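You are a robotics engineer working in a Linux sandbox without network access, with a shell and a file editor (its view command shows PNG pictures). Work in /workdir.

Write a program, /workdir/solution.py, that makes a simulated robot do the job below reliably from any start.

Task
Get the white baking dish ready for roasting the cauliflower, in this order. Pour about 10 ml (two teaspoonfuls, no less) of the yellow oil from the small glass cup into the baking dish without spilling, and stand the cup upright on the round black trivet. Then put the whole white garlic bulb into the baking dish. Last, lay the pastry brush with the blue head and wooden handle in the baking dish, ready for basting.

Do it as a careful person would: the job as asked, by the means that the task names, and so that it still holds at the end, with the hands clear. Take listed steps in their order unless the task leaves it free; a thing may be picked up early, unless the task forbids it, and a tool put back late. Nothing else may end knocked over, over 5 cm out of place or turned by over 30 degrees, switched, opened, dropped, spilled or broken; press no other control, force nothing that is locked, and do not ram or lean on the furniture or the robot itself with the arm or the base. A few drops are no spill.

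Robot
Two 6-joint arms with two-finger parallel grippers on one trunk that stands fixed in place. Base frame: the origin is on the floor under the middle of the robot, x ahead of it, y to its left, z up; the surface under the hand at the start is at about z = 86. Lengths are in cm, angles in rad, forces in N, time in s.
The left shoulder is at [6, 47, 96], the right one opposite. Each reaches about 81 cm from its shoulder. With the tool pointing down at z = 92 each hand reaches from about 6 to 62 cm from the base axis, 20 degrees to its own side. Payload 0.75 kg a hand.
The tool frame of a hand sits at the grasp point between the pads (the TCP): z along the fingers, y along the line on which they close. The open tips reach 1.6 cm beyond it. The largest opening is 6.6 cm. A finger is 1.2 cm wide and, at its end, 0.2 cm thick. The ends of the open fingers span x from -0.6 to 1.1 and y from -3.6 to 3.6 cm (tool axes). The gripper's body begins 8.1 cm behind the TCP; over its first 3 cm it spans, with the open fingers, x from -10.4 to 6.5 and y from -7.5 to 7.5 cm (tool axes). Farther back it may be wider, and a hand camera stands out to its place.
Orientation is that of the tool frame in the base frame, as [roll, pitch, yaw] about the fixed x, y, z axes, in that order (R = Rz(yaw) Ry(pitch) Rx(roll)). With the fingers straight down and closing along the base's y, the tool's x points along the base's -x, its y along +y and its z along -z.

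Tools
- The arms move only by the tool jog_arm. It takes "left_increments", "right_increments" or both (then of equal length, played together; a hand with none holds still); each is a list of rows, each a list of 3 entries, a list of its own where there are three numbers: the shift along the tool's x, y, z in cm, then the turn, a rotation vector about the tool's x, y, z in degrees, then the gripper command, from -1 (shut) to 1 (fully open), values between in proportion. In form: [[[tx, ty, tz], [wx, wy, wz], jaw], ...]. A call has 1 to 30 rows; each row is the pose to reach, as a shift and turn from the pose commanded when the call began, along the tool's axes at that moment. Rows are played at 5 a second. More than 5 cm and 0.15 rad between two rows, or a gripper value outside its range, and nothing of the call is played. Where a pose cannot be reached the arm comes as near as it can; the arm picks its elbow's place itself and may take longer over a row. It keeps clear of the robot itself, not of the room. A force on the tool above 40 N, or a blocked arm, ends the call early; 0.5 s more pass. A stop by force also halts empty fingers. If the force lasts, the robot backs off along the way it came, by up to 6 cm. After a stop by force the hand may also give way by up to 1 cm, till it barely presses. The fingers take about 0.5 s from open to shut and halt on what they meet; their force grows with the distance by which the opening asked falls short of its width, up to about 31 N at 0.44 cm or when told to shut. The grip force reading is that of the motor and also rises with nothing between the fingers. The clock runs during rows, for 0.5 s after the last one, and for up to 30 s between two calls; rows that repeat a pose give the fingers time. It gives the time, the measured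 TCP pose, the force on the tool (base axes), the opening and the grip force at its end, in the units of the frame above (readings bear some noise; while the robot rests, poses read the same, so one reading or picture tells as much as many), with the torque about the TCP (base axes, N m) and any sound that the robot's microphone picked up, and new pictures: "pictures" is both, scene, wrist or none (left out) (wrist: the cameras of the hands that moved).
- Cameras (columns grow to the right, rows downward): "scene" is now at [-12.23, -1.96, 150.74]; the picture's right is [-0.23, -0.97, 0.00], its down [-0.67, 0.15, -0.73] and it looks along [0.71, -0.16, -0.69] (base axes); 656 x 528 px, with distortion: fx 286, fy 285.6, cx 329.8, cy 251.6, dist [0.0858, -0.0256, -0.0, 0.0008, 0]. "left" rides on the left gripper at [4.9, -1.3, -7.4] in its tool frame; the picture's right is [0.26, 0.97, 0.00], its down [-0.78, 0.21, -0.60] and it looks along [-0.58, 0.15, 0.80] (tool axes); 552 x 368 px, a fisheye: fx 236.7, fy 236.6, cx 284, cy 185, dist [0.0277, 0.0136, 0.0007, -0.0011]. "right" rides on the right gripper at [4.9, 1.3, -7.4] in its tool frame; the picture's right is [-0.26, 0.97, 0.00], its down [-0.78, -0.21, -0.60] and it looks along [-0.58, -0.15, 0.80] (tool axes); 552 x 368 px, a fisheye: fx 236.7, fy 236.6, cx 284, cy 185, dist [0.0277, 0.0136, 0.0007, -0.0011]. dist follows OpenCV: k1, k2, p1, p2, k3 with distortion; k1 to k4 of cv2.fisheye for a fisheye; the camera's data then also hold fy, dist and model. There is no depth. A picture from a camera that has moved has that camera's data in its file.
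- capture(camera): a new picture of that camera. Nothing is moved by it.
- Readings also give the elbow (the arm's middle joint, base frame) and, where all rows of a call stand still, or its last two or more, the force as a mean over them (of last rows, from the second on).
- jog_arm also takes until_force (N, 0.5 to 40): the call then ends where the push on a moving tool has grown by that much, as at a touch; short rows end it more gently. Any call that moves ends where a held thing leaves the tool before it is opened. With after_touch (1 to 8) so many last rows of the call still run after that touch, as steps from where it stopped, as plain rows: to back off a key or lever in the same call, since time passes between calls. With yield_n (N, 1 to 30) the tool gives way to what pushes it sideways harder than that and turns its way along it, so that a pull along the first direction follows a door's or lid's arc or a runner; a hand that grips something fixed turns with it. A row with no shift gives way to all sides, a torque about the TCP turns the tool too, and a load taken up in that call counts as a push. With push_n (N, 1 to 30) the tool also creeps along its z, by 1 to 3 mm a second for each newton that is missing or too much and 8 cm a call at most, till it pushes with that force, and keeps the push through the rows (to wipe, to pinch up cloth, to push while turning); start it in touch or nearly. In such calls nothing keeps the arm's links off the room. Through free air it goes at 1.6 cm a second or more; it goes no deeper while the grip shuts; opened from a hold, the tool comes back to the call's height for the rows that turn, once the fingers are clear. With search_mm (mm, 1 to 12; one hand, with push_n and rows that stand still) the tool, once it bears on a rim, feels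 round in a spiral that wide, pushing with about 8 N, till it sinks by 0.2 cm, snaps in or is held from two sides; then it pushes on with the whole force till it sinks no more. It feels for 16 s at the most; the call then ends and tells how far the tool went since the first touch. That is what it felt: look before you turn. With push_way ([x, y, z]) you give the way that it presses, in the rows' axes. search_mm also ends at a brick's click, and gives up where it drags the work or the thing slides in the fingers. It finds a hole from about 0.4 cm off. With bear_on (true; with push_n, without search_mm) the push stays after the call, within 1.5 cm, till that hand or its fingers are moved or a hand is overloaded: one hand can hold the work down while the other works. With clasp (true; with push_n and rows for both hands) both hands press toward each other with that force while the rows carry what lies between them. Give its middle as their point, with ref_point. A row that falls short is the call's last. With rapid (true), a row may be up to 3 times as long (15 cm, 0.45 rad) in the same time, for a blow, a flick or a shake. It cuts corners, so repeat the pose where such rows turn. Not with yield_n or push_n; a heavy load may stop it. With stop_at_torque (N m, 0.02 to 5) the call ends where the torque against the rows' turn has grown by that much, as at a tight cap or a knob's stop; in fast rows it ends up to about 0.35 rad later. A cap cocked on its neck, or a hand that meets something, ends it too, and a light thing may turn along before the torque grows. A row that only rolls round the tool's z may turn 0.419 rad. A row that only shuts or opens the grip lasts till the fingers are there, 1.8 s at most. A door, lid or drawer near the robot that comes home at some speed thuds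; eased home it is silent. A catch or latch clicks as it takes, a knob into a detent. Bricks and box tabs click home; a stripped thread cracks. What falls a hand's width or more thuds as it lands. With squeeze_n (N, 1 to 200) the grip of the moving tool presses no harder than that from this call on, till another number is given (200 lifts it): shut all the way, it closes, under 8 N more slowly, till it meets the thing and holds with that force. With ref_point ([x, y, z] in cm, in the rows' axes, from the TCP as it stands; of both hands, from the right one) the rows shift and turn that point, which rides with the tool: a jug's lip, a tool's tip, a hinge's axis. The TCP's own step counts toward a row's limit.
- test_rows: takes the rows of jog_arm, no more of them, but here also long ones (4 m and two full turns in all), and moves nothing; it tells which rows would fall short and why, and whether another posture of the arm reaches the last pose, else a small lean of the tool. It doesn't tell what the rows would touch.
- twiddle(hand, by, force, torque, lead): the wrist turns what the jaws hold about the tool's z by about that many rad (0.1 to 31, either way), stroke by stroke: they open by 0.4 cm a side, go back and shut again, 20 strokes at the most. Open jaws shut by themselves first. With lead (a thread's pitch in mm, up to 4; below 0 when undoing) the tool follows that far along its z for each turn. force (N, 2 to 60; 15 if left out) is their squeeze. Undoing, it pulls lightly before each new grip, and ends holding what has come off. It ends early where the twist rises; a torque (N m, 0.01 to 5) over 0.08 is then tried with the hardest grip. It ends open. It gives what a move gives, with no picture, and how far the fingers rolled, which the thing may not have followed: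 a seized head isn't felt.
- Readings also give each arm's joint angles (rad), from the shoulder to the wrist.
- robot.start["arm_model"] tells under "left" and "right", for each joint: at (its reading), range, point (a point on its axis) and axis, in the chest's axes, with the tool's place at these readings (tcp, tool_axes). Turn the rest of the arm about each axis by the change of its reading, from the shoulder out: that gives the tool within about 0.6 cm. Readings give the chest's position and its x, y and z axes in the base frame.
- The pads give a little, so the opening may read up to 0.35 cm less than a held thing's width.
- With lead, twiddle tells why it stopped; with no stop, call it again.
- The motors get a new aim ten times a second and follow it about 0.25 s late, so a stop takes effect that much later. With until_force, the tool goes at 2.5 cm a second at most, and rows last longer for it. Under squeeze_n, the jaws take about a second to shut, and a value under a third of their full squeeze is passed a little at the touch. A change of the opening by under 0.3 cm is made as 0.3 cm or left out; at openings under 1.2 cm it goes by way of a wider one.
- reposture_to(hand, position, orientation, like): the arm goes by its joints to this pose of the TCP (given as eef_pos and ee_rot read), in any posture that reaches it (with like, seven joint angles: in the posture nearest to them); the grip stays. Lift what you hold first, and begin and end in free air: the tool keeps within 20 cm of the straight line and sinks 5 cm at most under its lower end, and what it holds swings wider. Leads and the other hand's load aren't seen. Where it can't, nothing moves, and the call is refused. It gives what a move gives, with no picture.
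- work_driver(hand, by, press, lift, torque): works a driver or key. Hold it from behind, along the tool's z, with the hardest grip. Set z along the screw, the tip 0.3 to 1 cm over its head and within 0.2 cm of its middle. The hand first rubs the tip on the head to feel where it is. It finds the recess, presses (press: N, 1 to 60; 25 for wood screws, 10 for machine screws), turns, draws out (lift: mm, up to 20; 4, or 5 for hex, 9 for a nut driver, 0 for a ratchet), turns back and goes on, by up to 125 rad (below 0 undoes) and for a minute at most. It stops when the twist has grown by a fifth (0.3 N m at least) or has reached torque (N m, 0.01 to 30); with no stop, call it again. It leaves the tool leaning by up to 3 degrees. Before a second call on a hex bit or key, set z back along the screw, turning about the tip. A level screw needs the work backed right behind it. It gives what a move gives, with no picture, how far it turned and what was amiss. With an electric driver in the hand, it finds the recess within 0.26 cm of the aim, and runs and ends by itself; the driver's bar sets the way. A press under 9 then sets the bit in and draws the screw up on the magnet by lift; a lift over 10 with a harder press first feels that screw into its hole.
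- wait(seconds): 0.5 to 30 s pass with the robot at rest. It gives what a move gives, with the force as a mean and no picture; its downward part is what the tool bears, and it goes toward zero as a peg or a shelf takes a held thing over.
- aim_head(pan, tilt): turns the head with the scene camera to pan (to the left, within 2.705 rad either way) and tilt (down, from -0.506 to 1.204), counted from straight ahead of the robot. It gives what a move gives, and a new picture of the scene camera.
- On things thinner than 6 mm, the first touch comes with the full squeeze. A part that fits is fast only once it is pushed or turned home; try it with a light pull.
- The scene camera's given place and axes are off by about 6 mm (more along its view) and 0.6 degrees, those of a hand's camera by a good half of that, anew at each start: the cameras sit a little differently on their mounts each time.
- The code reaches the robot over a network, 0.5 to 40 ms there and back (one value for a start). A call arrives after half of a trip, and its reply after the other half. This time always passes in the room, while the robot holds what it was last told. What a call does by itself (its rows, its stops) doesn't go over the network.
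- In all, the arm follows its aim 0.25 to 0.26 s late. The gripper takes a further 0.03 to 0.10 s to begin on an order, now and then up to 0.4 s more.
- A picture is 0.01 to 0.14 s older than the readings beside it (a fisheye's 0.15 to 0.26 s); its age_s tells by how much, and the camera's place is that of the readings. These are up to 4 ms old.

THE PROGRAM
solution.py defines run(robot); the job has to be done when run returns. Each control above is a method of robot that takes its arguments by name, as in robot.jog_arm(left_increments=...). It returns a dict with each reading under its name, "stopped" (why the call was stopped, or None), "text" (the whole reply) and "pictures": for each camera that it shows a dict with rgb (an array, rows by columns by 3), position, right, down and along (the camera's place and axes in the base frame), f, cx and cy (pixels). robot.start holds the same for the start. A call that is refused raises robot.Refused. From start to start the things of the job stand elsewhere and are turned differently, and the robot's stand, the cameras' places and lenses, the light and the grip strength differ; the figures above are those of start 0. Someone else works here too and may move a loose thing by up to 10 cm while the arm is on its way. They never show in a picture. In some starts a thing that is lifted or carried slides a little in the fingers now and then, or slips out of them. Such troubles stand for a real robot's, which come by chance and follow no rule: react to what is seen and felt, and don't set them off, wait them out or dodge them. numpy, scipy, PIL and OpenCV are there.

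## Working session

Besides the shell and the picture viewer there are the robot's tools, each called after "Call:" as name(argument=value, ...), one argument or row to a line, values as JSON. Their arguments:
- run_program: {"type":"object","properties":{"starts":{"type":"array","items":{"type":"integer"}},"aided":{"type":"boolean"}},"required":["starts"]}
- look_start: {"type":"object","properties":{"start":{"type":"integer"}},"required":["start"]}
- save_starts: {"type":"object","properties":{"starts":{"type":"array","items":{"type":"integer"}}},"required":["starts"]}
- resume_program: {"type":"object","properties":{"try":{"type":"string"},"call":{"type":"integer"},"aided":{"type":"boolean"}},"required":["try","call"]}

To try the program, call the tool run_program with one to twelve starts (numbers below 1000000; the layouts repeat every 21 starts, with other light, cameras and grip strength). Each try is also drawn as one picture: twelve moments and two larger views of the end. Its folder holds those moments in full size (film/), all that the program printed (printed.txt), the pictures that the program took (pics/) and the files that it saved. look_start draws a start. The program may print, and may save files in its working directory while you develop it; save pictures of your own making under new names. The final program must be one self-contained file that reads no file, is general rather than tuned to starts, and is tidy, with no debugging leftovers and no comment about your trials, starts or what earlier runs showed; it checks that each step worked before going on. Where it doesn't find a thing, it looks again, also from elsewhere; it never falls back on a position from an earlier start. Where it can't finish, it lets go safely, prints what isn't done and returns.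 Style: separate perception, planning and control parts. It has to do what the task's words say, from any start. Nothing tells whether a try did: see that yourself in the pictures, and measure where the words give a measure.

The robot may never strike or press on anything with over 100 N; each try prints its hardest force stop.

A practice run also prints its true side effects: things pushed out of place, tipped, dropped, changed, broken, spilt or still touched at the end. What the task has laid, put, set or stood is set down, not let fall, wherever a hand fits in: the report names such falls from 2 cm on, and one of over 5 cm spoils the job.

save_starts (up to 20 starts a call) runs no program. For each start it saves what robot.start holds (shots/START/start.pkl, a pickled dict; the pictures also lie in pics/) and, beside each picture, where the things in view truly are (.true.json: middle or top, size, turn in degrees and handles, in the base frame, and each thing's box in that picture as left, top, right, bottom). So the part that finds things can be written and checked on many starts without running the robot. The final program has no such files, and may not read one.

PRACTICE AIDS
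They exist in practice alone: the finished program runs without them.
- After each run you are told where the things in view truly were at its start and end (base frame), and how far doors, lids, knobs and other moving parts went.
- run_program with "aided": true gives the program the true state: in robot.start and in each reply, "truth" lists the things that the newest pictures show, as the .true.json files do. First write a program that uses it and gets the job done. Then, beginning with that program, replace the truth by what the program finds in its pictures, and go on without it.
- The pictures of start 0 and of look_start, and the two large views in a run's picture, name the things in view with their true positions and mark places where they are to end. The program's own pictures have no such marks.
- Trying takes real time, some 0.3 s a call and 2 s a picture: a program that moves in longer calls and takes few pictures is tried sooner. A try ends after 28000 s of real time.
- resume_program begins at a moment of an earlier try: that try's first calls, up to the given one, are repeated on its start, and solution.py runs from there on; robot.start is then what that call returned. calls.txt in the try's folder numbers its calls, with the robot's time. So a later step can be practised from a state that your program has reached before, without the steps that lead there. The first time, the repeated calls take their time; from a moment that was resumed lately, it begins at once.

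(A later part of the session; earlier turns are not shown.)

```bash
cd /workdir; sed -n 1,520p solution.py
```

```text
"""Pour oil into the baking dish, stand the cup on the trivet, add the garlic and the brush.

Parts, from top to bottom: geometry, perception, planning, control, the job.
Lengths are in cm, in the robot's base frame. Angles are in degrees, joint angles in rad.
"""
import math
from dataclasses import dataclass
from functools import cached_property
from itertools import product

import cv2
import numpy as np
from scipy.optimize import least_squares
from scipy.signal import fftconvolve
from scipy.spatial.transform import Rotation

TABLE_Z = 86.0
TABLE_X, TABLE_Y = (20.0, 92.0), (-75.0, 60.0)  # the part of the table that is searched

CUP_HEIGHT = 4.4
CUP_RADIUS = 4.0
CUP_RIM_RADIUS = 3.87
CUP_RIM_HEIGHT = 4.3
CUP_WALL_SLANT = 10.0
CUP_PROFILE = np.array([[0.0, 2.0], [0.5, 2.55], [1.0, 2.95], [2.0, 3.45], [3.0, 3.75], [4.4, 4.0]])  # height, radius
DISH_HALF_SIZE = np.array([13.1, 11.0])
DISH_HALF_SPAN = np.array([15.5, 11.0])  # with its handles
DISH_CORNER_RADIUS = 3.8
DISH_HEIGHT = 5.5
DISH_RIM_Z = TABLE_Z + DISH_HEIGHT
DISH_FLOOR_Z = TABLE_Z + 0.6
OIL_FILM = 0.218  # depth of the puddle that running oil makes on the dish's floor
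TRIVET_RADIUS = 9.0
TRIVET_TOP_Z = TABLE_Z + 1.8
GARLIC_RADIUS = 2.8
GARLIC_HEIGHT = 5.1
GARLIC_WAIST = 2.0  # height of its widest part
BRUSH_LENGTH = 20.6
BRUSH_HEAD_LENGTH = 6.0
BRUSH_THICKNESS = 1.1
FINGER_CORNERS = np.array([[0.8, 3.42, 1.6], [0.8, -3.42, 1.6]])  # of the open fingertips, in the tool frame


class Setback(Exception):
    """Something went wrong that another attempt may put right."""


# ======================================================================================
# Geometry
# ======================================================================================

UP = np.array([0.0, 0.0, 1.0])
FINGERS_DOWN = np.diag([-1.0, 1.0, -1.0])
JOINTS = [0, 1, 3, 4, 5, 6]


def rotation(vector):
    return Rotation.from_rotvec(vector).as_matrix()


def rotation_vector(matrix):
    return Rotation.from_matrix(matrix).as_rotvec()


def turn(axis, degrees):
    axis = np.eye(3)["xyz".index(axis)] if isinstance(axis, str) else axis
    return rotation(axis * math.radians(degrees))


def heading(degrees):
    return np.array([math.cos(math.radians(degrees)), math.sin(math.radians(degrees)), 0.0])


def bearing(vector):
    return math.degrees(math.atan2(vector[1], vector[0]))


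def wrapped(degrees, period=360.0):
    return (degrees + period / 2) % period - period / 2


def at_height(xy, z):
    xy = np.asarray(xy, float)[..., :2]
    return np.concatenate([xy, np.full(xy.shape[:-1] + (1,), float(z))], -1)


def apart(a, b):
    """Horizontal distance."""
    return float(np.hypot(a[0] - b[0], a[1] - b[1]))


def circle(radius, count):
    angles = np.linspace(0, 2 * np.pi, count, endpoint=False)
    return radius * np.stack([np.cos(angles), np.sin(angles), 0 * angles], -1)


def cup_surface(margin=0.0):
    """Points on the cup's outside, in its frame: the origin is in the middle of the rim, and z points up."""
    rings = [circle(radius + margin, 24) + (height - CUP_RIM_HEIGHT) * UP for height, radius in CUP_PROFILE]
    return np.concatenate(rings)


def orthonormal(matrix):
    u, _, vt = np.linalg.svd(np.asarray(matrix, float))
    return u @ vt


@dataclass
class Pose:
    position: np.ndarray
    axes: np.ndarray

    def __matmul__(self, other):
        return Pose(self.position + self.axes @ other.position, self.axes @ other.axes)

    def inverse(self):
        return Pose(-self.axes.T @ self.position, self.axes.T)

    def place(self, points):
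        return np.asarray(points, float) @ self.axes.T + self.position

    def shifted(self, shift):
        return Pose(self.position + shift, self.axes)

    def nudged(self, change):
        """Shifted by change[:3] and turned by change[3:] (rad), along its own axes."""
        return self @ Pose(np.asarray(change[:3]), rotation(change[3:]))

    def toward(self, other, share):
        swing = rotation_vector(other.axes @ self.axes.T)
        return Pose(self.position + share * (other.position - self.position), rotation(share * swing) @ self.axes)

    def gap(self, other):
        """Distance (cm) and angle (rad) to another pose."""
        return (np.linalg.norm(other.position - self.position),
                np.linalg.norm(rotation_vector(other.axes @ self.axes.T)))


def lying_at(xy, yaw, z=TABLE_Z):
    return Pose(at_height(xy, z), turn("z", yaw))


def inside_dish(dish, points, half_size=DISH_HALF_SIZE):
    """How far points lie inside the dish's outline, counted up to the radius of its corners."""
    flat = np.abs(dish.inverse().place(points)[..., :2]) - half_size + DISH_CORNER_RADIUS
    return DISH_CORNER_RADIUS - np.linalg.norm(np.maximum(flat, 0), axis=-1)


class Kinematics:
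    """The six joints of one arm, from the model that the robot reports."""

    def __init__(self, start, hand):
        model, chest = start["arm_model"][hand], np.array(start["chest position"])
        self.rest = np.array(model["at"])[JOINTS]
        self.limits = np.array(model["range"])[JOINTS]
        self.points = np.array(model["point"])[JOINTS] + chest
        axes = np.array(model["axis"])[JOINTS]
        self.axes = axes / np.linalg.norm(axes, axis=1, keepdims=True)
        self.tool = Pose(np.array(model["tcp"]) + chest, orthonormal(np.array(model["tool_axes"]).T))
        self.shoulder = self.points[1]

    def chain(self, joints):
        """The tool's pose, and a point and the axis of each joint."""
        frame, points, axes = Pose(np.zeros(3), np.eye(3)), [], []
        for point, axis, swing in zip(self.points, self.axes, rotation(self.axes * (joints - self.rest)[:, None])):
            points.append(frame.place(point))
            axes.append(frame.axes @ axis)
            frame = frame @ Pose(point - swing @ point, swing)
        return frame @ self.tool, np.array(points), np.array(axes)

    def forward(self, joints):
        return self.chain(joints)[0]

    def inverse(self, pose, seed):
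        """The joint angles near the seed that reach the pose, or None."""
        joints = np.array(seed, float)
        for _ in range(50):
            tool, points, axes = self.chain(joints)
            error = np.r_[pose.position - tool.position, 20 * rotation_vector(pose.axes @ tool.axes.T)]
            if np.abs(error).max() < 0.005:
                inside = (joints > self.limits[:, 0] + 0.02) & (joints < self.limits[:, 1] - 0.02)
                return joints if inside.all() else None
            jacobian = np.r_[np.cross(axes, tool.position - points).T, 20 * axes.T]
            step = np.linalg.solve(jacobian.T @ jacobian + 0.05 * np.eye(6), jacobian.T @ error)
            joints += step * min(1.0, 0.3 / np.abs(step).max())
        return None

    def posture(self, pose):
        """The joint angles for a pose with the elbow up and the wrist bent down, or None."""
        wrist = pose.position - 20 * pose.axes[:, 2]
        seed = np.array([math.radians(bearing(wrist - self.shoulder)) * self.axes[0, 2], 0.2, 1.5, 0.0, 1.0, 0.0])
        tool, _, axes = self.chain(seed)
        seed[5] = rotation_vector(pose.axes @ tool.axes.T) @ axes[5]
        return self.inverse(pose, seed)


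# ======================================================================================
# Perception: cameras and their calibration
# ======================================================================================

BLACK = 58.0
GREEN_AXIS = np.float32([-0.62, 1.0, -0.38])


class Camera:
    """One picture with its lens and its place."""

    def __init__(self, picture):
        self.rgb = np.asarray(picture["rgb"])[..., :3].astype(np.float32)
        self.reported = Pose(np.array(picture["position"], float),
                             orthonormal(np.array([picture["right"], picture["down"], picture["along"]]).T))
        self.pose = self.reported
        self.focal = np.array([picture["f"], picture.get("fy", picture["f"])])
        self.centre = np.array([picture["cx"], picture["cy"]])
        self.dist = np.array(picture.get("dist", np.zeros(5)), float)
        self.fisheye = picture.get("model") == "fisheye"

    def project(self, points):
        """Pixels of base-frame points."""
        return self.pixels(self.pose.inverse().place(points))

    def pixels(self, points):
        """Pixels of points in the camera's own frame; those that the lens cannot see land outside the picture."""
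        x, y, z = np.moveaxis(points, -1, 0)
        k, radius = self.dist, np.hypot(x, y) + 1e-9
        angle = np.arctan2(radius, z)
        if self.fisheye:
            a2 = angle ** 2
            scale = angle * (1 + a2 * (k[0] + a2 * (k[1] + a2 * (k[2] + a2 * k[3])))) / radius
            u, v = x * scale, y * scale
        else:
            a, b = x / np.maximum(z, 1e-3), y / np.maximum(z, 1e-3)
            r2 = a * a + b * b
            gain = 1 + r2 * (k[0] + r2 * (k[1] + r2 * k[4]))
            u = a * gain + 2 * k[2] * a * b + k[3] * (r2 + 2 * a * a)
            v = b * gain + k[2] * (r2 + 2 * b * b) + 2 * k[3] * a * b
        return np.where((angle < 1.08)[..., None], np.stack([u, v], -1) * self.focal + self.centre, -99.0)

    def sample(self, image, points, outside=0.0):
        """The values of an image of this camera where it sees the points (an array of rows by columns by 3)."""
        pixels = self.project(points).astype(np.float32)
        return cv2.remap(image, pixels[..., 0], pixels[..., 1], cv2.INTER_LINEAR,
                         borderMode=cv2.BORDER_CONSTANT, borderValue=(outside,) * 4)

    def covered(self, points):
        """The pixels within the outline of a convex body."""
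        mask = np.zeros(self.rgb.shape[:2], np.uint8)
        return cv2.fillConvexPoly(mask, cv2.convexHull(self.project(points).astype(np.int32)), 1) > 0

    def crossing(self, points, z):
        """Where the lines of sight to the points pass that height."""
        sight = self.pose.position - points
        return points + sight * (z - points[..., 2:]) / sight[..., 2:]

    @cached_property
    def wood(self):
        """The log colour of the table's wood."""
        table = np.log(self.sample(self.rgb, Grid(TABLE_X, TABLE_Y, 1.0).points(TABLE_Z)).reshape(-1, 3) + 8)
        table = table[np.argsort(table.sum(1))]
        table = table[min(np.searchsorted(table.mean(1), math.log(BLACK + 8)), len(table) - 10):]
        return table[int(0.35 * len(table)):int(0.6 * len(table))].mean(0)

    @cached_property
    def tones(self):
        """Log colours, counted from that of the wood."""
        return np.log(self.rgb + 8) - self.wood

    @cached_property
    def black(self):
        """The pixels on and beside black things, such as the robot itself."""
        return eroded(blurred(self.rgb.max(2), 1.0) > BLACK, 5) == 0

    @cached_property
    def bright(self):
        """Zero on the wood, and about 0.8 on white things even in an overexposed picture."""
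        headroom = math.log(255 + 8) - float(self.wood.mean())
        return self.tones.mean(2) * 0.8 / min(max(headroom, 0.3), 0.8)

    @cached_property
    def warm(self):
        """Above zero for orange and yellow, below for blue."""
        return self.tones[..., 0] - self.tones[..., 2]

    @cached_property
    def green(self):
        """About zero for all shades of the wood, above for olive and green."""
        return self.tones @ GREEN_AXIS

    @cached_property
    def yellow(self):
        """The share of blue that is missing: zero on white, high on the oil."""
        return blurred(1 - self.rgb[..., 2] / (self.rgb[..., :2].mean(2) + 1), 0.7)


class Grid:
    """A top view of a part of the table: rows run toward the robot, columns to its right."""

    def __init__(self, x_range, y_range, cell):
        self.corner, self.cell = np.array([x_range[1], y_range[1]], float), cell
        rows, columns = np.meshgrid(np.arange(round((x_range[1] - x_range[0]) / cell) + 1),
                                    np.arange(round((y_range[1] - y_range[0]) / cell) + 1), indexing="ij")
        self.xy = self.to_table(np.stack([rows, columns], -1))

    @classmethod
    def around(cls, centre, half, cell):
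        return cls((centre[0] - half, centre[0] + half), (centre[1] - half, centre[1] + half), cell)

    def to_table(self, cells):
        return self.corner - np.asarray(cells, float) * self.cell

    def points(self, z):
        return at_height(self.xy, z)


def softened(error, scale):
    """An error whose square grows only slowly beyond the scale."""
    return np.sign(error) * scale * np.sqrt(np.log1p((error / scale) ** 2))


def blurred(image, sigma):
    return cv2.GaussianBlur(image, (0, 0), sigma)


def eroded(mask, size):
    return cv2.erode(mask.astype(np.uint8), np.ones((size, size), np.uint8))


def largest_blob(mask):
    count, labels, stats, _ = cv2.connectedComponentsWithStats(mask.astype(np.uint8))
    return labels == 1 + stats[1:, cv2.CC_STAT_AREA].argmax() if count > 1 else labels > 0


def grain_map(camera, grid):
    """The wood grain seen from above, and where the camera sees it well."""
    grey = blurred(camera.rgb.mean(2), 1.5)
    points = grid.points(TABLE_Z)
    seen = camera.sample(grey, points)
    sight = points - camera.pose.position
    distance = np.linalg.norm(sight, axis=-1)
    steepness = -sight[..., 2] / distance
    sharp = (distance / camera.focal[0] / np.sqrt(steepness) < (0.26 if camera.fisheye else 0.5)) & (steepness > 0.33)
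    wood = np.percentile(seen[sharp & (seen > 0)], 60)
    bare = eroded((grey > 0.55 * wood) & (grey < 1.7 * wood), 7).astype(np.float32)
    valid = ((camera.sample(bare, points) > 0.99) & sharp).astype(np.float32)
    shade = camera.sample(np.log(camera.rgb + 8).mean(2), points) * valid
    fine, coarse = (blurred(shade, sigma) / (blurred(valid, sigma) + 1e-4) for sigma in (1, 5))
    return np.clip((fine - coarse) * valid, -0.08, 0.08), valid


def match_grain(first, second, reach, half=14, spacing=18):
    """Cells of two grain maps that show the same spot, as rows of four numbers."""
    usable = eroded(first[1], 2 * half + 1) & eroded(second[1], half)
    edge, found = half + reach, []
    for i, j in edge + spacing * np.argwhere(usable[edge:-edge:spacing, edge:-edge:spacing]):
        score = cv2.matchTemplate(second[0][i - edge:i + edge + 1, j - edge:j + edge + 1],
                                  first[0][i - half:i + half + 1, j - half:j + half + 1], cv2.TM_CCORR_NORMED)
        _, best, _, (x, y) = cv2.minMaxLoc(score)
        if best > 0.5 and 0 < x < 2 * reach and 0 < y < 2 * reach:
            fine = [0.5 * (a - b) / min(a + b - 2 * best, -1e-6)
                    for a, b in (score[[y - 1, y + 1], x], score[y, [x - 1, x + 1]])]
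            found.append([i, j, i + y - reach + fine[0], j + x - reach + fine[1]])
    found = np.array(found)
    if len(found) < 12:
        return None
    warp, agreeing = cv2.findHomography(found[:, :2], found[:, 2:], cv2.RANSAC, 1.5)
    return found[agreeing[:, 0] > 0] if warp is not None and agreeing.sum() >= 10 else None


def finger_corners(cameras, tool):
    """Pixels of the open fingers' two corners, from pictures of one hand camera; tool belongs to the first."""
    greys = [camera.rgb.mean(2) for camera in cameras]
    shade = np.median([grey / np.percentile(grey, 70) for grey in greys], 0).astype(np.float32)
    pixels = []
    for corner in FINGER_CORNERS:
        guess, beyond = cameras[0].project(tool.place([corner, corner + [0.3, -0.1 * np.sign(corner[1]), 0.3]]))
        patch = cv2.resize(cv2.getRectSubPix(shade, (50, 50), guess.tolist()), None, fx=4, fy=4,
                           interpolation=cv2.INTER_CUBIC)
        black = np.percentile(patch, 3)
        finger = largest_blob(patch < black + 0.5 * min(np.percentile(patch, 75) - black, 0.6))
        cells = np.argwhere(finger)[:, ::-1]
        outward = cells @ (beyond - guess) / np.linalg.norm(beyond - guess)
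        pixels.append(guess + (cells[outward > outward.max() - 2].mean(0) - 99.5) / 4)
    return np.array(pixels)


class Calibration:
    """How far the joint readings and the cameras' mounts are off.

    The table's grain has to lie at the same place in every picture, and each hand camera has to see
    its fingertips where they are; that fixes all the numbers.
    """

    SPANS = {"right": slice(0, 12), "left": slice(12, 24), "scene": slice(24, 30)}
    ARM_SPREAD = [0.03, 0.015, 0.015, 0.06, 0.04, 0.06] + [0.35] * 3 + [0.006] * 3
    SPREAD = np.array(2 * ARM_SPREAD + [0.6] * 3 + [0.01] * 3)

    def __init__(self, kinematics):
        self.kinematics = kinematics
        self.values = np.zeros(30)

    def joint_offsets(self, hand):
        return self.values[self.SPANS[hand]][:6]

    def true_pose(self, name, camera, joints, values=None):
        own = (self.values if values is None else values)[self.SPANS[name]]
        if name == "scene":
            return camera.reported.nudged(own)
        arm = self.kinematics[name]
        mount = arm.forward(joints).inverse() @ camera.reported
        return (arm.forward(joints + own[:6]) @ mount).nudged(own[6:])

    def fit(self, views):
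        """Fit to views, each (camera name, camera, joint readings). Gives the matches per camera name."""
        grid, corners = Grid((20, 100), (-80, 65), 0.15), {}
        self._place(views)
        for hand in self.kinematics:
            first = next(index for index, view in enumerate(views) if view[0] == hand)
            tool = self.kinematics[hand].forward(views[first][2] + self.joint_offsets(hand))
            corners[first] = finger_corners([camera for name, camera, _ in views if name == hand], tool)
        for reach, tolerance in ((30, 4.0), (12, 2.0), (5, 1.5)):
            owners, rays = self._matches(views, grid, reach)
            fit = least_squares(self._misfit, self.values, x_scale=self.SPREAD, max_nfev=25,
                                args=(views, owners, rays, corners, tolerance))
            self.values = fit.x
            self._place(views)
        good = np.abs(fit.fun[:2 * len(owners)]).reshape(-1, 2).max(1) < 1.0
        names = np.array([name for name, _, _ in views])[owners[good]]
        return {name: int((names == name).sum()) for name in self.SPANS}

    def _place(self, views):
        for name, camera, joints in views:
            camera.pose = self.true_pose(name, camera, joints)

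    @staticmethod
    def _matches(views, grid, reach):
        maps = [grain_map(camera, grid) for _, camera, _ in views]
        owners, rays = [np.zeros((0, 2), int)], [np.zeros((0, 2, 3))]
        for i in range(len(views)):
            for j in range(i):
                cells = match_grain(maps[i], maps[j], reach)
                if cells is not None:
                    spots = at_height(grid.to_table(cells.reshape(-1, 2, 2)), TABLE_Z)
                    owners.append(np.tile([i, j], (len(cells), 1)))
                    rays.append(np.stack([views[view][1].pose.inverse().place(spots[:, side])
                                          for side, view in enumerate((i, j))], 1))
        return np.concatenate(owners), np.concatenate(rays)

    def _misfit(self, values, views, owners, rays, corners, tolerance):
        poses = [self.true_pose(*view, values) for view in views]
        origins = np.array([pose.position for pose in poses])[owners]
        ways = np.einsum("nsij,nsj->nsi", np.array([pose.axes for pose in poses])[owners], rays)
        stretch = (TABLE_Z - origins[..., 2]) / ways[..., 2]
        spots = origins[..., :2] + ways[..., :2] * stretch[..., None]
        error = (spots[:, 0] - spots[:, 1]) / (0.08 * np.sqrt(np.abs(stretch.prod(1))))[:, None]
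        misfits = [softened(error, tolerance).ravel()]
        for index, pixels in corners.items():
            hand, camera, joints = views[index]
            tool = self.kinematics[hand].forward(joints + values[self.SPANS[hand]][:6])
            seen = camera.pixels(poses[index].inverse().place(tool.place(FINGER_CORNERS)))
            misfits.append(8 * softened(seen - pixels, 4.0).ravel())
        return np.concatenate(misfits + [3 * values / self.SPREAD])


# ======================================================================================
# Perception: the things of the job
# ======================================================================================

def climb(score, start, steps, rounds=5, width=2):
    """The numbers near the start with the best score, searched on ever finer lattices, and that score."""
    best, steps = np.array(start, float), np.array(steps, float)
    lattice = np.array(list(product(range(-width, width + 1), repeat=len(best))))
    for _ in range(rounds):
        candidates = best + lattice * steps
        scores = score(candidates)
        best, steps = candidates[scores.argmax()], steps * (0.5 if width > 1 else 0.7)
    return best, float(scores.max())


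def scatter(score, usual, rounds=8, count=3000):
    """The change from zero with the best score, searched at random; changes beyond the usual ones count for less."""
    chance, usual = np.random.default_rng(0), np.array(usual, float)
    best, spread = np.zeros((1, len(usual))), usual
    for _ in range(rounds):
        parents = best[chance.integers(len(best), size=count)]
        changes = np.r_[best, parents + spread * chance.normal(size=parents.shape)]
        scores = score(changes) - 0.006 * ((changes / usual) ** 2).sum(1)
        best, spread = changes[np.argsort(-scores)[:40]], spread * 0.6
    return best[0], float(scores.max())


def laid_out(points, placings):
    """Points of a thing's own frame for each of many placings (x, y, yaw) on the table."""
    axes = rotation(np.radians(placings[:, 2:3]) * UP)
    return np.einsum("nij,pj->npi", axes, points) + at_height(placings[:, None], 0.0)


def contrast(camera, image, inner, outer, full):
    """For each row of point pairs: how clearly the image is higher at the inner ones, from -1 to 1."""
    step = camera.sample(image, inner, np.nan) - camera.sample(image, outer, np.nan)
    return np.tanh(np.nan_to_num(step) / full).mean(1)


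def ring_kernel(inner, outer, cell):
    span = np.arange(-math.ceil(outer / cell), math.ceil(outer / cell) + 1) * cell
    radius = np.hypot(span[:, None], span[None])
    kernel = ((radius >= inner) & (radius <= outer)).astype(np.float32)
    return kernel / kernel.sum()


def ring_mean(image, inner, outer, cell):
    return cv2.filter2D(image.astype(np.float32), -1, ring_kernel(inner, outer, cell), borderType=cv2.BORDER_CONSTANT)


def edges(seen, faint):
    """The direction of a top view's slope, as a complex number, and how clear it is, from 0 to 1."""
    down, across = np.nan_to_num(np.gradient(blurred(seen, 0.8)))
    return np.exp(1j * np.arctan2(down, across)), 1 - faint ** 2 / (down ** 2 + across ** 2 + faint ** 2)


def peaks(score, grid, floor, spacing):
```

Call:
run_program(
  starts=[520002,520003,520004,520005,520006,520007,520008,520009,520010,520011,520012,520013],
)

```text
start 520002: the program ran to its end; ended at 271 s after 176 calls; force stops 0; side effects: none; picture: runs/053_start520002/film.png
truly, at the start (base frame, cm): glass oil cup middle [78.0, -29.3, 88.2], turned 175.0 degrees; baking dish middle [35.4, -1.8, 88.7], turned -171.0 degrees; trivet middle [35.0, -48.8, 86.9], turned 35.0 degrees; garlic bulb middle [34.1, -29.1, 88.6], turned 96.0 degrees; pastry brush middle [46.0, 23.8, 86.6], turned -42.0 degrees; seasoning dish middle [58.2, -26.8, 87.2], turned -91.0 degrees; pepper dish middle [58.8, -14.8, 87.2], turned -90.0 degrees; salt dish middle [59.0, -4.0, 87.2], turned -91.0 degrees
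truly, at the end (base frame, cm): glass oil cup middle [35.1, -49.3, 90.0], turned -142.0 degrees; baking dish middle [35.4, -1.8, 88.7], turned -171.0 degrees; trivet middle [35.0, -48.8, 86.9], turned 35.0 degrees; garlic bulb middle [29.7, -5.7, 89.2], turned 124.0 degrees; pastry brush middle [34.3, 2.2, 87.2], turned 9.0 degrees; hot plate dial middle [59.4, 50.5, 89.2], turned to -0.0 degrees (shut 0.0, open -240.0); teaspoon middle [57.5, -63.0, 86.7], turned -86.0 degrees; steel pot middle [73.5, 53.5, 99.9], turned -90.0 degrees; hot plate middle [73.4, 53.5, 89.7], turned -90.0 degrees
truly, parts that move: hot plate dial turns from 0 (shut) to -240 (open) degrees: -0 at the start, -0 to -0 on the way, -0 at the end
Poured about 11.3 ml.
Done.

start 520003: the program ran to its end; ended at 319 s after 204 calls; force stops 0; side effects: none; picture: runs/053_start520003/film.png
truly, at the start (base frame, cm): glass oil cup middle [75.5, -28.5, 88.2], turned 64.0 degrees; baking dish middle [38.0, -6.0, 88.7], turned -90.0 degrees; trivet middle [54.5, -41.7, 86.9], turned 79.0 degrees; garlic bulb middle [38.2, -35.6, 88.6], turned -129.0 degrees; pastry brush middle [40.0, 20.0, 86.6], turned -10.0 degrees; hot plate dial middle [59.4, 50.5, 89.2], turned to -0.0 degrees (shut 0.0, open -240.0); seasoning dish middle [58.2, -26.9, 87.2], turned -91.0 degrees
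truly, at the end (base frame, cm): glass oil cup middle [55.1, -41.6, 90.0], turned 66.0 degrees; baking dish middle [38.0, -6.0, 88.7], turned -90.0 degrees; trivet middle [54.5, -41.7, 86.9], turned 79.0 degrees; garlic bulb middle [41.5, -12.0, 89.2], turned -100.0 degrees; pastry brush middle [33.8, -5.3, 87.2], turned -92.0 degrees; hot plate dial middle [59.4, 50.5, 89.2], turned to -0.0 degrees (shut 0.0, open -240.0); teaspoon middle [57.5, -63.0, 86.7], turned -86.0 degrees; steel pot middle [73.5, 53.5, 99.9], turned -90.0 degrees
truly, parts that move: hot plate dial turns from 0 (shut) to -240 (open) degrees: -0 at the start, -0 to -0 on the way, -0 at the end
Poured about 12.3 ml.
Setback: the brush is no longer where it was.
Setback: the left hand lost what it held.
Done.

start 520004: the program ran to its end; ended at 269 s after 173 calls; force stops 0; side effects: none; picture: runs/053_start520004/film.png
truly, at the start (base frame, cm): glass oil cup middle [73.3, -22.0, 88.2], turned -168.0 degrees; baking dish middle [33.3, -1.5, 88.7], turned -101.0 degrees; trivet middle [39.5, -45.3, 86.9], turned -45.0 degrees; garlic bulb middle [37.6, -23.1, 88.6], turned -83.0 degrees; pastry brush middle [39.5, 22.9, 86.6], turned -163.0 degrees; hot plate dial middle [59.4, 55.5, 89.2], turned to -0.0 degrees (shut 0.0, open -240.0); steel pot middle [73.5, 58.5, 99.9], turned -90.0 degrees; seasoning dish middle [58.2, -21.8, 87.2], turned -91.0 degrees; pepper dish middle [58.8, -9.8, 87.2], turned -90.0 degrees; hot plate middle [73.4, 58.5, 89.7], turned -90.0 degrees; salt dish middle [59.0, 1.0, 87.2], turned -91.0 degrees
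truly, at the end (base frame, cm): glass oil cup middle [39.9, -45.4, 90.0], turned 173.0 degrees; baking dish middle [33.3, -1.5, 88.7], turned -101.0 degrees; trivet middle [39.5, -45.3, 86.9], turned -45.0 degrees; garlic bulb middle [35.2, -8.2, 89.2], turned -82.0 degrees; pastry brush middle [29.1, -0.6, 87.2], turned 78.0 degrees; hot plate dial middle [59.4, 55.5, 89.2], turned to -0.0 degrees (shut 0.0, open -240.0); teaspoon middle [57.5, -58.0, 86.7], turned -86.0 degrees; steel pot middle [73.5, 58.5, 99.9], turned -90.0 degrees; whisk middle [68.0, -71.5, 88.3], turned 2.0 degrees
truly, parts that move: hot plate dial turns from 0 (shut) to -240 (open) degrees: -0 at the start, -0 to -0 on the way, -0 at the end
Poured about 11.9 ml.
Setback: the brush is no longer where it was.
Done.

start 520005: the program ran to its end; ended at 290 s after 185 calls; force stops 0; side effects: none; picture: runs/053_start520005/film.png
truly, at the start (base frame, cm): glass oil cup middle [73.1, -24.3, 88.2], turned -148.0 degrees; baking dish middle [37.9, -0.7, 88.7], turned -86.0 degrees; trivet middle [54.7, -42.9, 86.9], turned -177.0 degrees; garlic bulb middle [38.2, -35.4, 88.6], turned 175.0 degrees; pastry brush middle [46.8, 27.6, 86.6], turned -155.0 degrees; salt dish middle [59.0, -4.0, 87.2], turned -91.0 degrees; teaspoon middle [57.5, -63.0, 86.7], turned -86.0 degrees
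truly, at the end (base frame, cm): glass oil cup middle [55.3, -43.3, 90.0], turned -146.0 degrees; baking dish middle [37.9, -0.7, 88.7], turned -86.0 degrees; trivet middle [54.7, -42.9, 86.9], turned -177.0 degrees; garlic bulb middle [41.4, -6.2, 89.2], turned -156.0 degrees; pastry brush middle [33.3, -1.0, 87.2], turned 94.0 degrees; hot plate dial middle [59.4, 50.5, 89.2], turned to -0.0 degrees (shut 0.0, open -240.0); teaspoon middle [57.5, -63.0, 86.7], turned -86.0 degrees; steel pot middle [73.5, 53.5, 99.9], turned -90.0 degrees
truly, parts that move: hot plate dial turns from 0 (shut) to -240 (open) degrees: -0 at the start, -0 to -0 on the way, -0 at the end
Poured about 11.4 ml.
Done.

start 520006: the program ran to its end; ended at 303 s after 188 calls; force stops 0; side effects: none; picture: runs/053_start520006/film.png
truly, at the start (base frame, cm): glass oil cup middle [74.1, -18.3, 88.2], turned 172.0 degrees; baking dish middle [35.5, 10.4, 88.7], turned -174.0 degrees; trivet middle [36.5, -36.1, 86.9], turned 33.0 degrees; garlic bulb middle [35.8, -16.8, 88.6], turned -123.0 degrees; pastry brush middle [47.6, 36.7, 86.6], turned 139.0 degrees; salt dish middle [59.0, 6.0, 87.2], turned -91.0 degrees; teaspoon middle [57.5, -53.0, 86.7], turned -86.0 degrees; pepper dish middle [58.8, -4.8, 87.2], turned -90.0 degrees
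truly, at the end (base frame, cm): glass oil cup middle [36.6, -36.3, 90.0], turned 112.0 degrees; baking dish middle [35.5, 10.4, 88.7], turned -174.0 degrees; trivet middle [36.5, -36.1, 86.9], turned 33.0 degrees; garlic bulb middle [30.4, 6.2, 89.2], turned -103.0 degrees; pastry brush middle [34.8, 14.3, 87.2], turned 7.0 degrees; teaspoon middle [57.5, -53.0, 86.7], turned -86.0 degrees; hot plate dial middle [59.4, 60.5, 89.2], turned to -0.0 degrees (shut 0.0, open -240.0); whisk middle [68.0, -66.5, 88.3], turned 2.0 degrees; steel pot middle [73.5, 63.5, 99.9], turned -90.0 degrees
truly, parts that move: hot plate dial turns from 0 (shut) to -240 (open) degrees: -0 at the start, -0 to -0 on the way, -0 at the end
Poured about 12.4 ml.
Done.

start 520007: the program ran to its end; ended at 265 s after 169 calls; force stops 0; side effects: none; picture: runs/053_start520007/film.png
truly, at the start (base frame, cm): glass oil cup middle [74.3, -26.7, 88.2], turned -59.0 degrees; baking dish middle [37.1, -2.6, 88.7], turned 113.0 degrees; trivet middle [52.2, -40.7, 86.9], turned 179.0 degrees; garlic bulb middle [38.7, -27.6, 88.6], turned 3.0 degrees; pastry brush middle [43.2, 28.6, 86.6], turned 128.0 degrees; hot plate dial middle [59.4, 50.5, 89.2], turned to -0.0 degrees (shut 0.0, open -240.0); steel pot middle [73.5, 53.5, 99.9], turned -90.0 degrees; hot plate middle [73.4, 53.5, 89.7], turned -90.0 degrees; teaspoon middle [57.5, -63.0, 86.7], turned -86.0 degrees
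truly, at the end (base frame, cm): glass oil cup middle [52.7, -41.0, 90.0], turned -50.0 degrees; baking dish middle [37.1, -2.6, 88.7], turned 113.0 degrees; trivet middle [52.2, -40.7, 86.9], turned 179.0 degrees; garlic bulb middle [38.8, 4.2, 89.2], turned 31.0 degrees; pastry brush middle [33.1, -4.3, 87.2], turned 111.0 degrees; hot plate dial middle [59.4, 50.5, 89.2], turned to -0.0 degrees (shut 0.0, open -240.0); teaspoon middle [57.5, -63.0, 86.7], turned -86.0 degrees; steel pot middle [73.5, 53.5, 99.9], turned -90.0 degrees
truly, parts that move: hot plate dial turns from 0 (shut) to -240 (open) degrees: -0 at the start, -0 to -0 on the way, -0 at the end
Poured about 11.0 ml.
Done.

start 520008: the program ran to its end; ended at 284 s after 186 calls; force stops 0; side effects: none; picture: runs/053_start520008/film.png
truly, at the start (base frame, cm): glass oil cup middle [77.2, -23.5, 88.2], turned 100.0 degrees; baking dish middle [35.4, -1.2, 88.7], turned 0.0 degrees; trivet middle [32.6, -44.8, 86.9], turned 13.0 degrees; garlic bulb middle [32.0, -21.3, 88.6], turned -163.0 degrees; pastry brush middle [30.7, 30.9, 86.6], turned 6.0 degrees; seasoning dish middle [58.2, -21.8, 87.2], turned -91.0 degrees; salt dish middle [59.0, 1.0, 87.2], turned -91.0 degrees; pepper dish middle [58.8, -9.8, 87.2], turned -90.0 degrees
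truly, at the end (base frame, cm): glass oil cup middle [33.0, -44.7, 90.0], turned 165.0 degrees; baking dish middle [35.4, -1.2, 88.7], turned 0.0 degrees; trivet middle [32.6, -44.8, 86.9], turned 13.0 degrees; garlic bulb middle [29.7, -4.2, 89.2], turned -147.0 degrees; pastry brush middle [34.3, 2.8, 87.2], turned 2.0 degrees; hot plate dial middle [59.4, 55.5, 89.2], turned to -0.0 degrees (shut 0.0, open -240.0); teaspoon middle [57.5, -58.0, 86.7], turned -86.0 degrees; steel pot middle [73.5, 58.5, 99.9], turned -90.0 degrees; whisk middle [68.0, -71.5, 88.3], turned 2.0 degrees
truly, parts that move: hot plate dial turns from 0 (shut) to -240 (open) degrees: -0 at the start, -0 to -0 on the way, -0 at the end
Poured about 11.6 ml.
Done.

start 520009: the program ran to its end; ended at 274 s after 181 calls; force stops 0; side effects: none; picture: runs/053_start520009/film.png
truly, at the start (base frame, cm): glass oil cup middle [69.8, -26.6, 88.2], turned 34.0 degrees; baking dish middle [35.4, -9.8, 88.7], turned 1.0 degrees; trivet middle [34.8, -50.0, 86.9], turned -5.0 degrees; garlic bulb middle [38.6, -29.1, 88.6], turned 160.0 degrees; pastry brush middle [46.4, 23.7, 86.6], turned 20.0 degrees; seasoning dish middle [58.2, -26.8, 87.2], turned -91.0 degrees; hot plate dial middle [59.4, 50.5, 89.2], turned to -0.0 degrees (shut 0.0, open -240.0); pepper dish middle [58.8, -14.8, 87.2], turned -90.0 degrees
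truly, at the end (base frame, cm): glass oil cup middle [35.3, -50.4, 90.0], turned -35.0 degrees; baking dish middle [35.4, -9.7, 88.7], turned 1.0 degrees; trivet middle [34.8, -50.0, 86.9], turned -4.0 degrees; garlic bulb middle [29.3, -13.2, 89.2], turned -174.0 degrees; pastry brush middle [34.9, -5.7, 87.2], turned 1.0 degrees; hot plate dial middle [59.4, 50.5, 89.2], turned to -0.0 degrees (shut 0.0, open -240.0); teaspoon middle [57.5, -63.0, 86.7], turned -86.0 degrees; steel pot middle [73.5, 53.5, 99.9], turned -90.0 degrees; hot plate middle [73.4, 53.5, 89.7], turned -90.0 degrees
truly, parts that move: hot plate dial turns from 0 (shut) to -240 (open) degrees: -0 at the start, -0 to -0 on the way, -0 at the end
Poured about 12.5 ml.
Done.

start 520010: the program ran to its end; ended at 267 s after 179 calls; force stops 0; side effects: none; picture: runs/053_start520010/film.png
truly, at the start (base frame, cm): glass oil cup middle [72.7, -23.3, 88.2], turned -14.0 degrees; baking dish middle [34.9, -8.9, 88.7], turned 174.0 degrees; trivet middle [41.8, -47.2, 86.9], turned -14.0 degrees; garlic bulb middle [33.6, -28.2, 88.6], turned 72.0 degrees; pastry brush middle [43.1, 18.0, 86.6], turned 161.0 degrees; hot plate dial middle [59.4, 50.5, 89.2], turned to -0.0 degrees (shut 0.0, open -240.0); steel pot middle [73.5, 53.5, 99.9], turned -90.0 degrees; seasoning dish middle [58.2, -26.9, 87.2], turned -91.0 degrees; hot plate middle [73.4, 53.5, 89.7], turned -90.0 degrees; pepper dish middle [58.8, -14.8, 87.2], turned -90.0 degrees
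truly, at the end (base frame, cm): glass oil cup middle [42.2, -47.2, 90.0], turned 1.0 degrees; baking dish middle [34.9, -8.9, 88.7], turned 174.0 degrees; trivet middle [41.8, -47.2, 86.9], turned -14.0 degrees; garlic bulb middle [28.8, -11.5, 89.2], turned 94.0 degrees; pastry brush middle [35.2, -4.4, 87.2], turned 173.0 degrees; hot plate dial middle [59.4, 50.5, 89.2], turned to -0.0 degrees (shut 0.0, open -240.0); teaspoon middle [57.5, -63.0, 86.7], turned -86.0 degrees; steel pot middle [73.5, 53.5, 99.9], turned -90.0 degrees
truly, parts that move: hot plate dial turns from 0 (shut) to -240 (open) degrees: -0 at the start, -0 to -0 on the way, -0 at the end
Poured about 11.4 ml.
Done.

start 520011: the program ran to its end; ended at 263 s after 169 calls; force stops 0; side effects: none; picture: runs/053_start520011/film.png
truly, at the start (base frame, cm): glass oil cup middle [78.8, -28.2, 88.2], turned 127.0 degrees; baking dish middle [36.2, -12.8, 88.7], turned 174.0 degrees; trivet middle [41.0, -50.5, 86.9], turned -9.0 degrees; garlic bulb middle [34.5, -30.3, 88.6], turned -168.0 degrees; pastry brush middle [34.5, 28.2, 86.6], turned -82.0 degrees; hot plate dial middle [59.4, 50.5, 89.2], turned to -0.0 degrees (shut 0.0, open -240.0); steel pot middle [73.5, 53.5, 99.9], turned -90.0 degrees; seasoning dish middle [58.2, -26.8, 87.2], turned -91.0 degrees; teaspoon middle [57.5, -63.0, 86.7], turned -86.0 degrees; hot plate middle [73.4, 53.5, 89.7], turned -90.0 degrees; pepper dish middle [58.8, -14.8, 87.2], turned -90.0 degrees
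truly, at the end (base frame, cm): glass oil cup middle [41.3, -50.6, 90.0], turned 58.0 degrees; baking dish middle [36.2, -12.7, 88.7], turned 174.0 degrees; trivet middle [41.0, -50.5, 86.9], turned -9.0 degrees; garlic bulb middle [29.6, -15.3, 89.2], turned -145.0 degrees; pastry brush middle [36.9, -8.6, 87.2], turned 170.0 degrees; hot plate dial middle [59.4, 50.5, 89.2], turned to -0.0 degrees (shut 0.0, open -240.0); teaspoon middle [57.5, -63.0, 86.7], turned -86.0 degrees; steel pot middle [73.5, 53.5, 99.9], turned -90.0 degrees
truly, parts that move: hot plate dial turns from 0 (shut) to -240 (open) degrees: -0 at the start, -0 to -0 on the way, -0 at the end
Poured about 12.0 ml.
Done.

start 520012: the program ran to its end; ended at 289 s after 188 calls; force stops 0; side effects: none; picture: runs/053_start520012/film.png
truly, at the start (base frame, cm): glass oil cup middle [68.8, -24.1, 88.2], turned 179.0 degrees; baking dish middle [34.5, 4.5, 88.7], turned -2.0 degrees; trivet middle [42.1, -39.1, 86.9], turned 171.0 degrees; garlic bulb middle [30.7, -15.1, 88.6], turned -101.0 degrees; pastry brush middle [40.2, 30.0, 86.6], turned 159.0 degrees; salt dish middle [59.0, 1.0, 87.2], turned -91.0 degrees; teaspoon middle [57.5, -58.0, 86.7], turned -86.0 degrees; pepper dish middle [58.8, -9.8, 87.2], turned -90.0 degrees
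truly, at the end (base frame, cm): glass oil cup middle [42.7, -39.1, 90.0], turned 175.0 degrees; baking dish middle [34.5, 4.5, 88.7], turned -2.0 degrees; trivet middle [42.1, -39.1, 86.9], turned 171.0 degrees; garlic bulb middle [28.8, 0.9, 89.2], turned -88.0 degrees; pastry brush middle [34.5, 8.5, 87.2], turned 179.0 degrees; hot plate dial middle [59.4, 55.5, 89.2], turned to -0.0 degrees (shut 0.0, open -240.0); teaspoon middle [57.5, -58.0, 86.7], turned -86.0 degrees; steel pot middle [73.5, 58.5, 99.9], turned -90.0 degrees; whisk middle [68.0, -71.5, 88.3], turned 2.0 degrees
truly, parts that move: hot plate dial turns from 0 (shut) to -240 (open) degrees: -0 at the start, -0 to -0 on the way, -0 at the end
Poured about 11.2 ml.
Setback: the brush is no longer where it was.
Done.

start 520013: the program ran to its end; ended at 312 s after 188 calls; force stops 0; side effects: none; picture: runs/053_start520013/film.png
truly, at the start (base frame, cm): glass oil cup middle [68.4, -10.6, 88.2], turned -23.0 degrees; baking dish middle [40.8, 11.9, 88.7], turned -89.0 degrees; trivet middle [38.9, -30.5, 86.9], turned -87.0 degrees; garlic bulb middle [30.7, -11.4, 88.6], turned 26.0 degrees; pastry brush middle [36.7, 36.1, 86.6], turned 2.0 degrees; salt dish middle [59.0, 11.0, 87.2], turned -91.0 degrees; teaspoon middle [57.5, -48.0, 86.7], turned -86.0 degrees; pepper dish middle [58.8, 0.2, 87.2], turned -90.0 degrees
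truly, at the end (base frame, cm): glass oil cup middle [39.5, -30.7, 90.0], turned -57.0 degrees; baking dish middle [40.8, 11.9, 88.7], turned -89.0 degrees; trivet middle [38.9, -30.5, 86.9], turned -87.0 degrees; garlic bulb middle [37.5, 6.1, 89.2], turned 29.0 degrees; pastry brush middle [44.9, 11.1, 87.2], turned 92.0 degrees; teaspoon middle [57.5, -48.0, 86.7], turned -86.0 degrees; hot plate dial middle [59.4, 65.5, 89.2], turned to -0.0 degrees (shut 0.0, open -240.0); whisk middle [68.0, -61.5, 88.3], turned 2.0 degrees
truly, parts that move: hot plate dial turns from 0 (shut) to -240 (open) degrees: -0 at the start, -0 to -0 on the way, -0 at the end
Poured about 11.4 ml.
Done.
```

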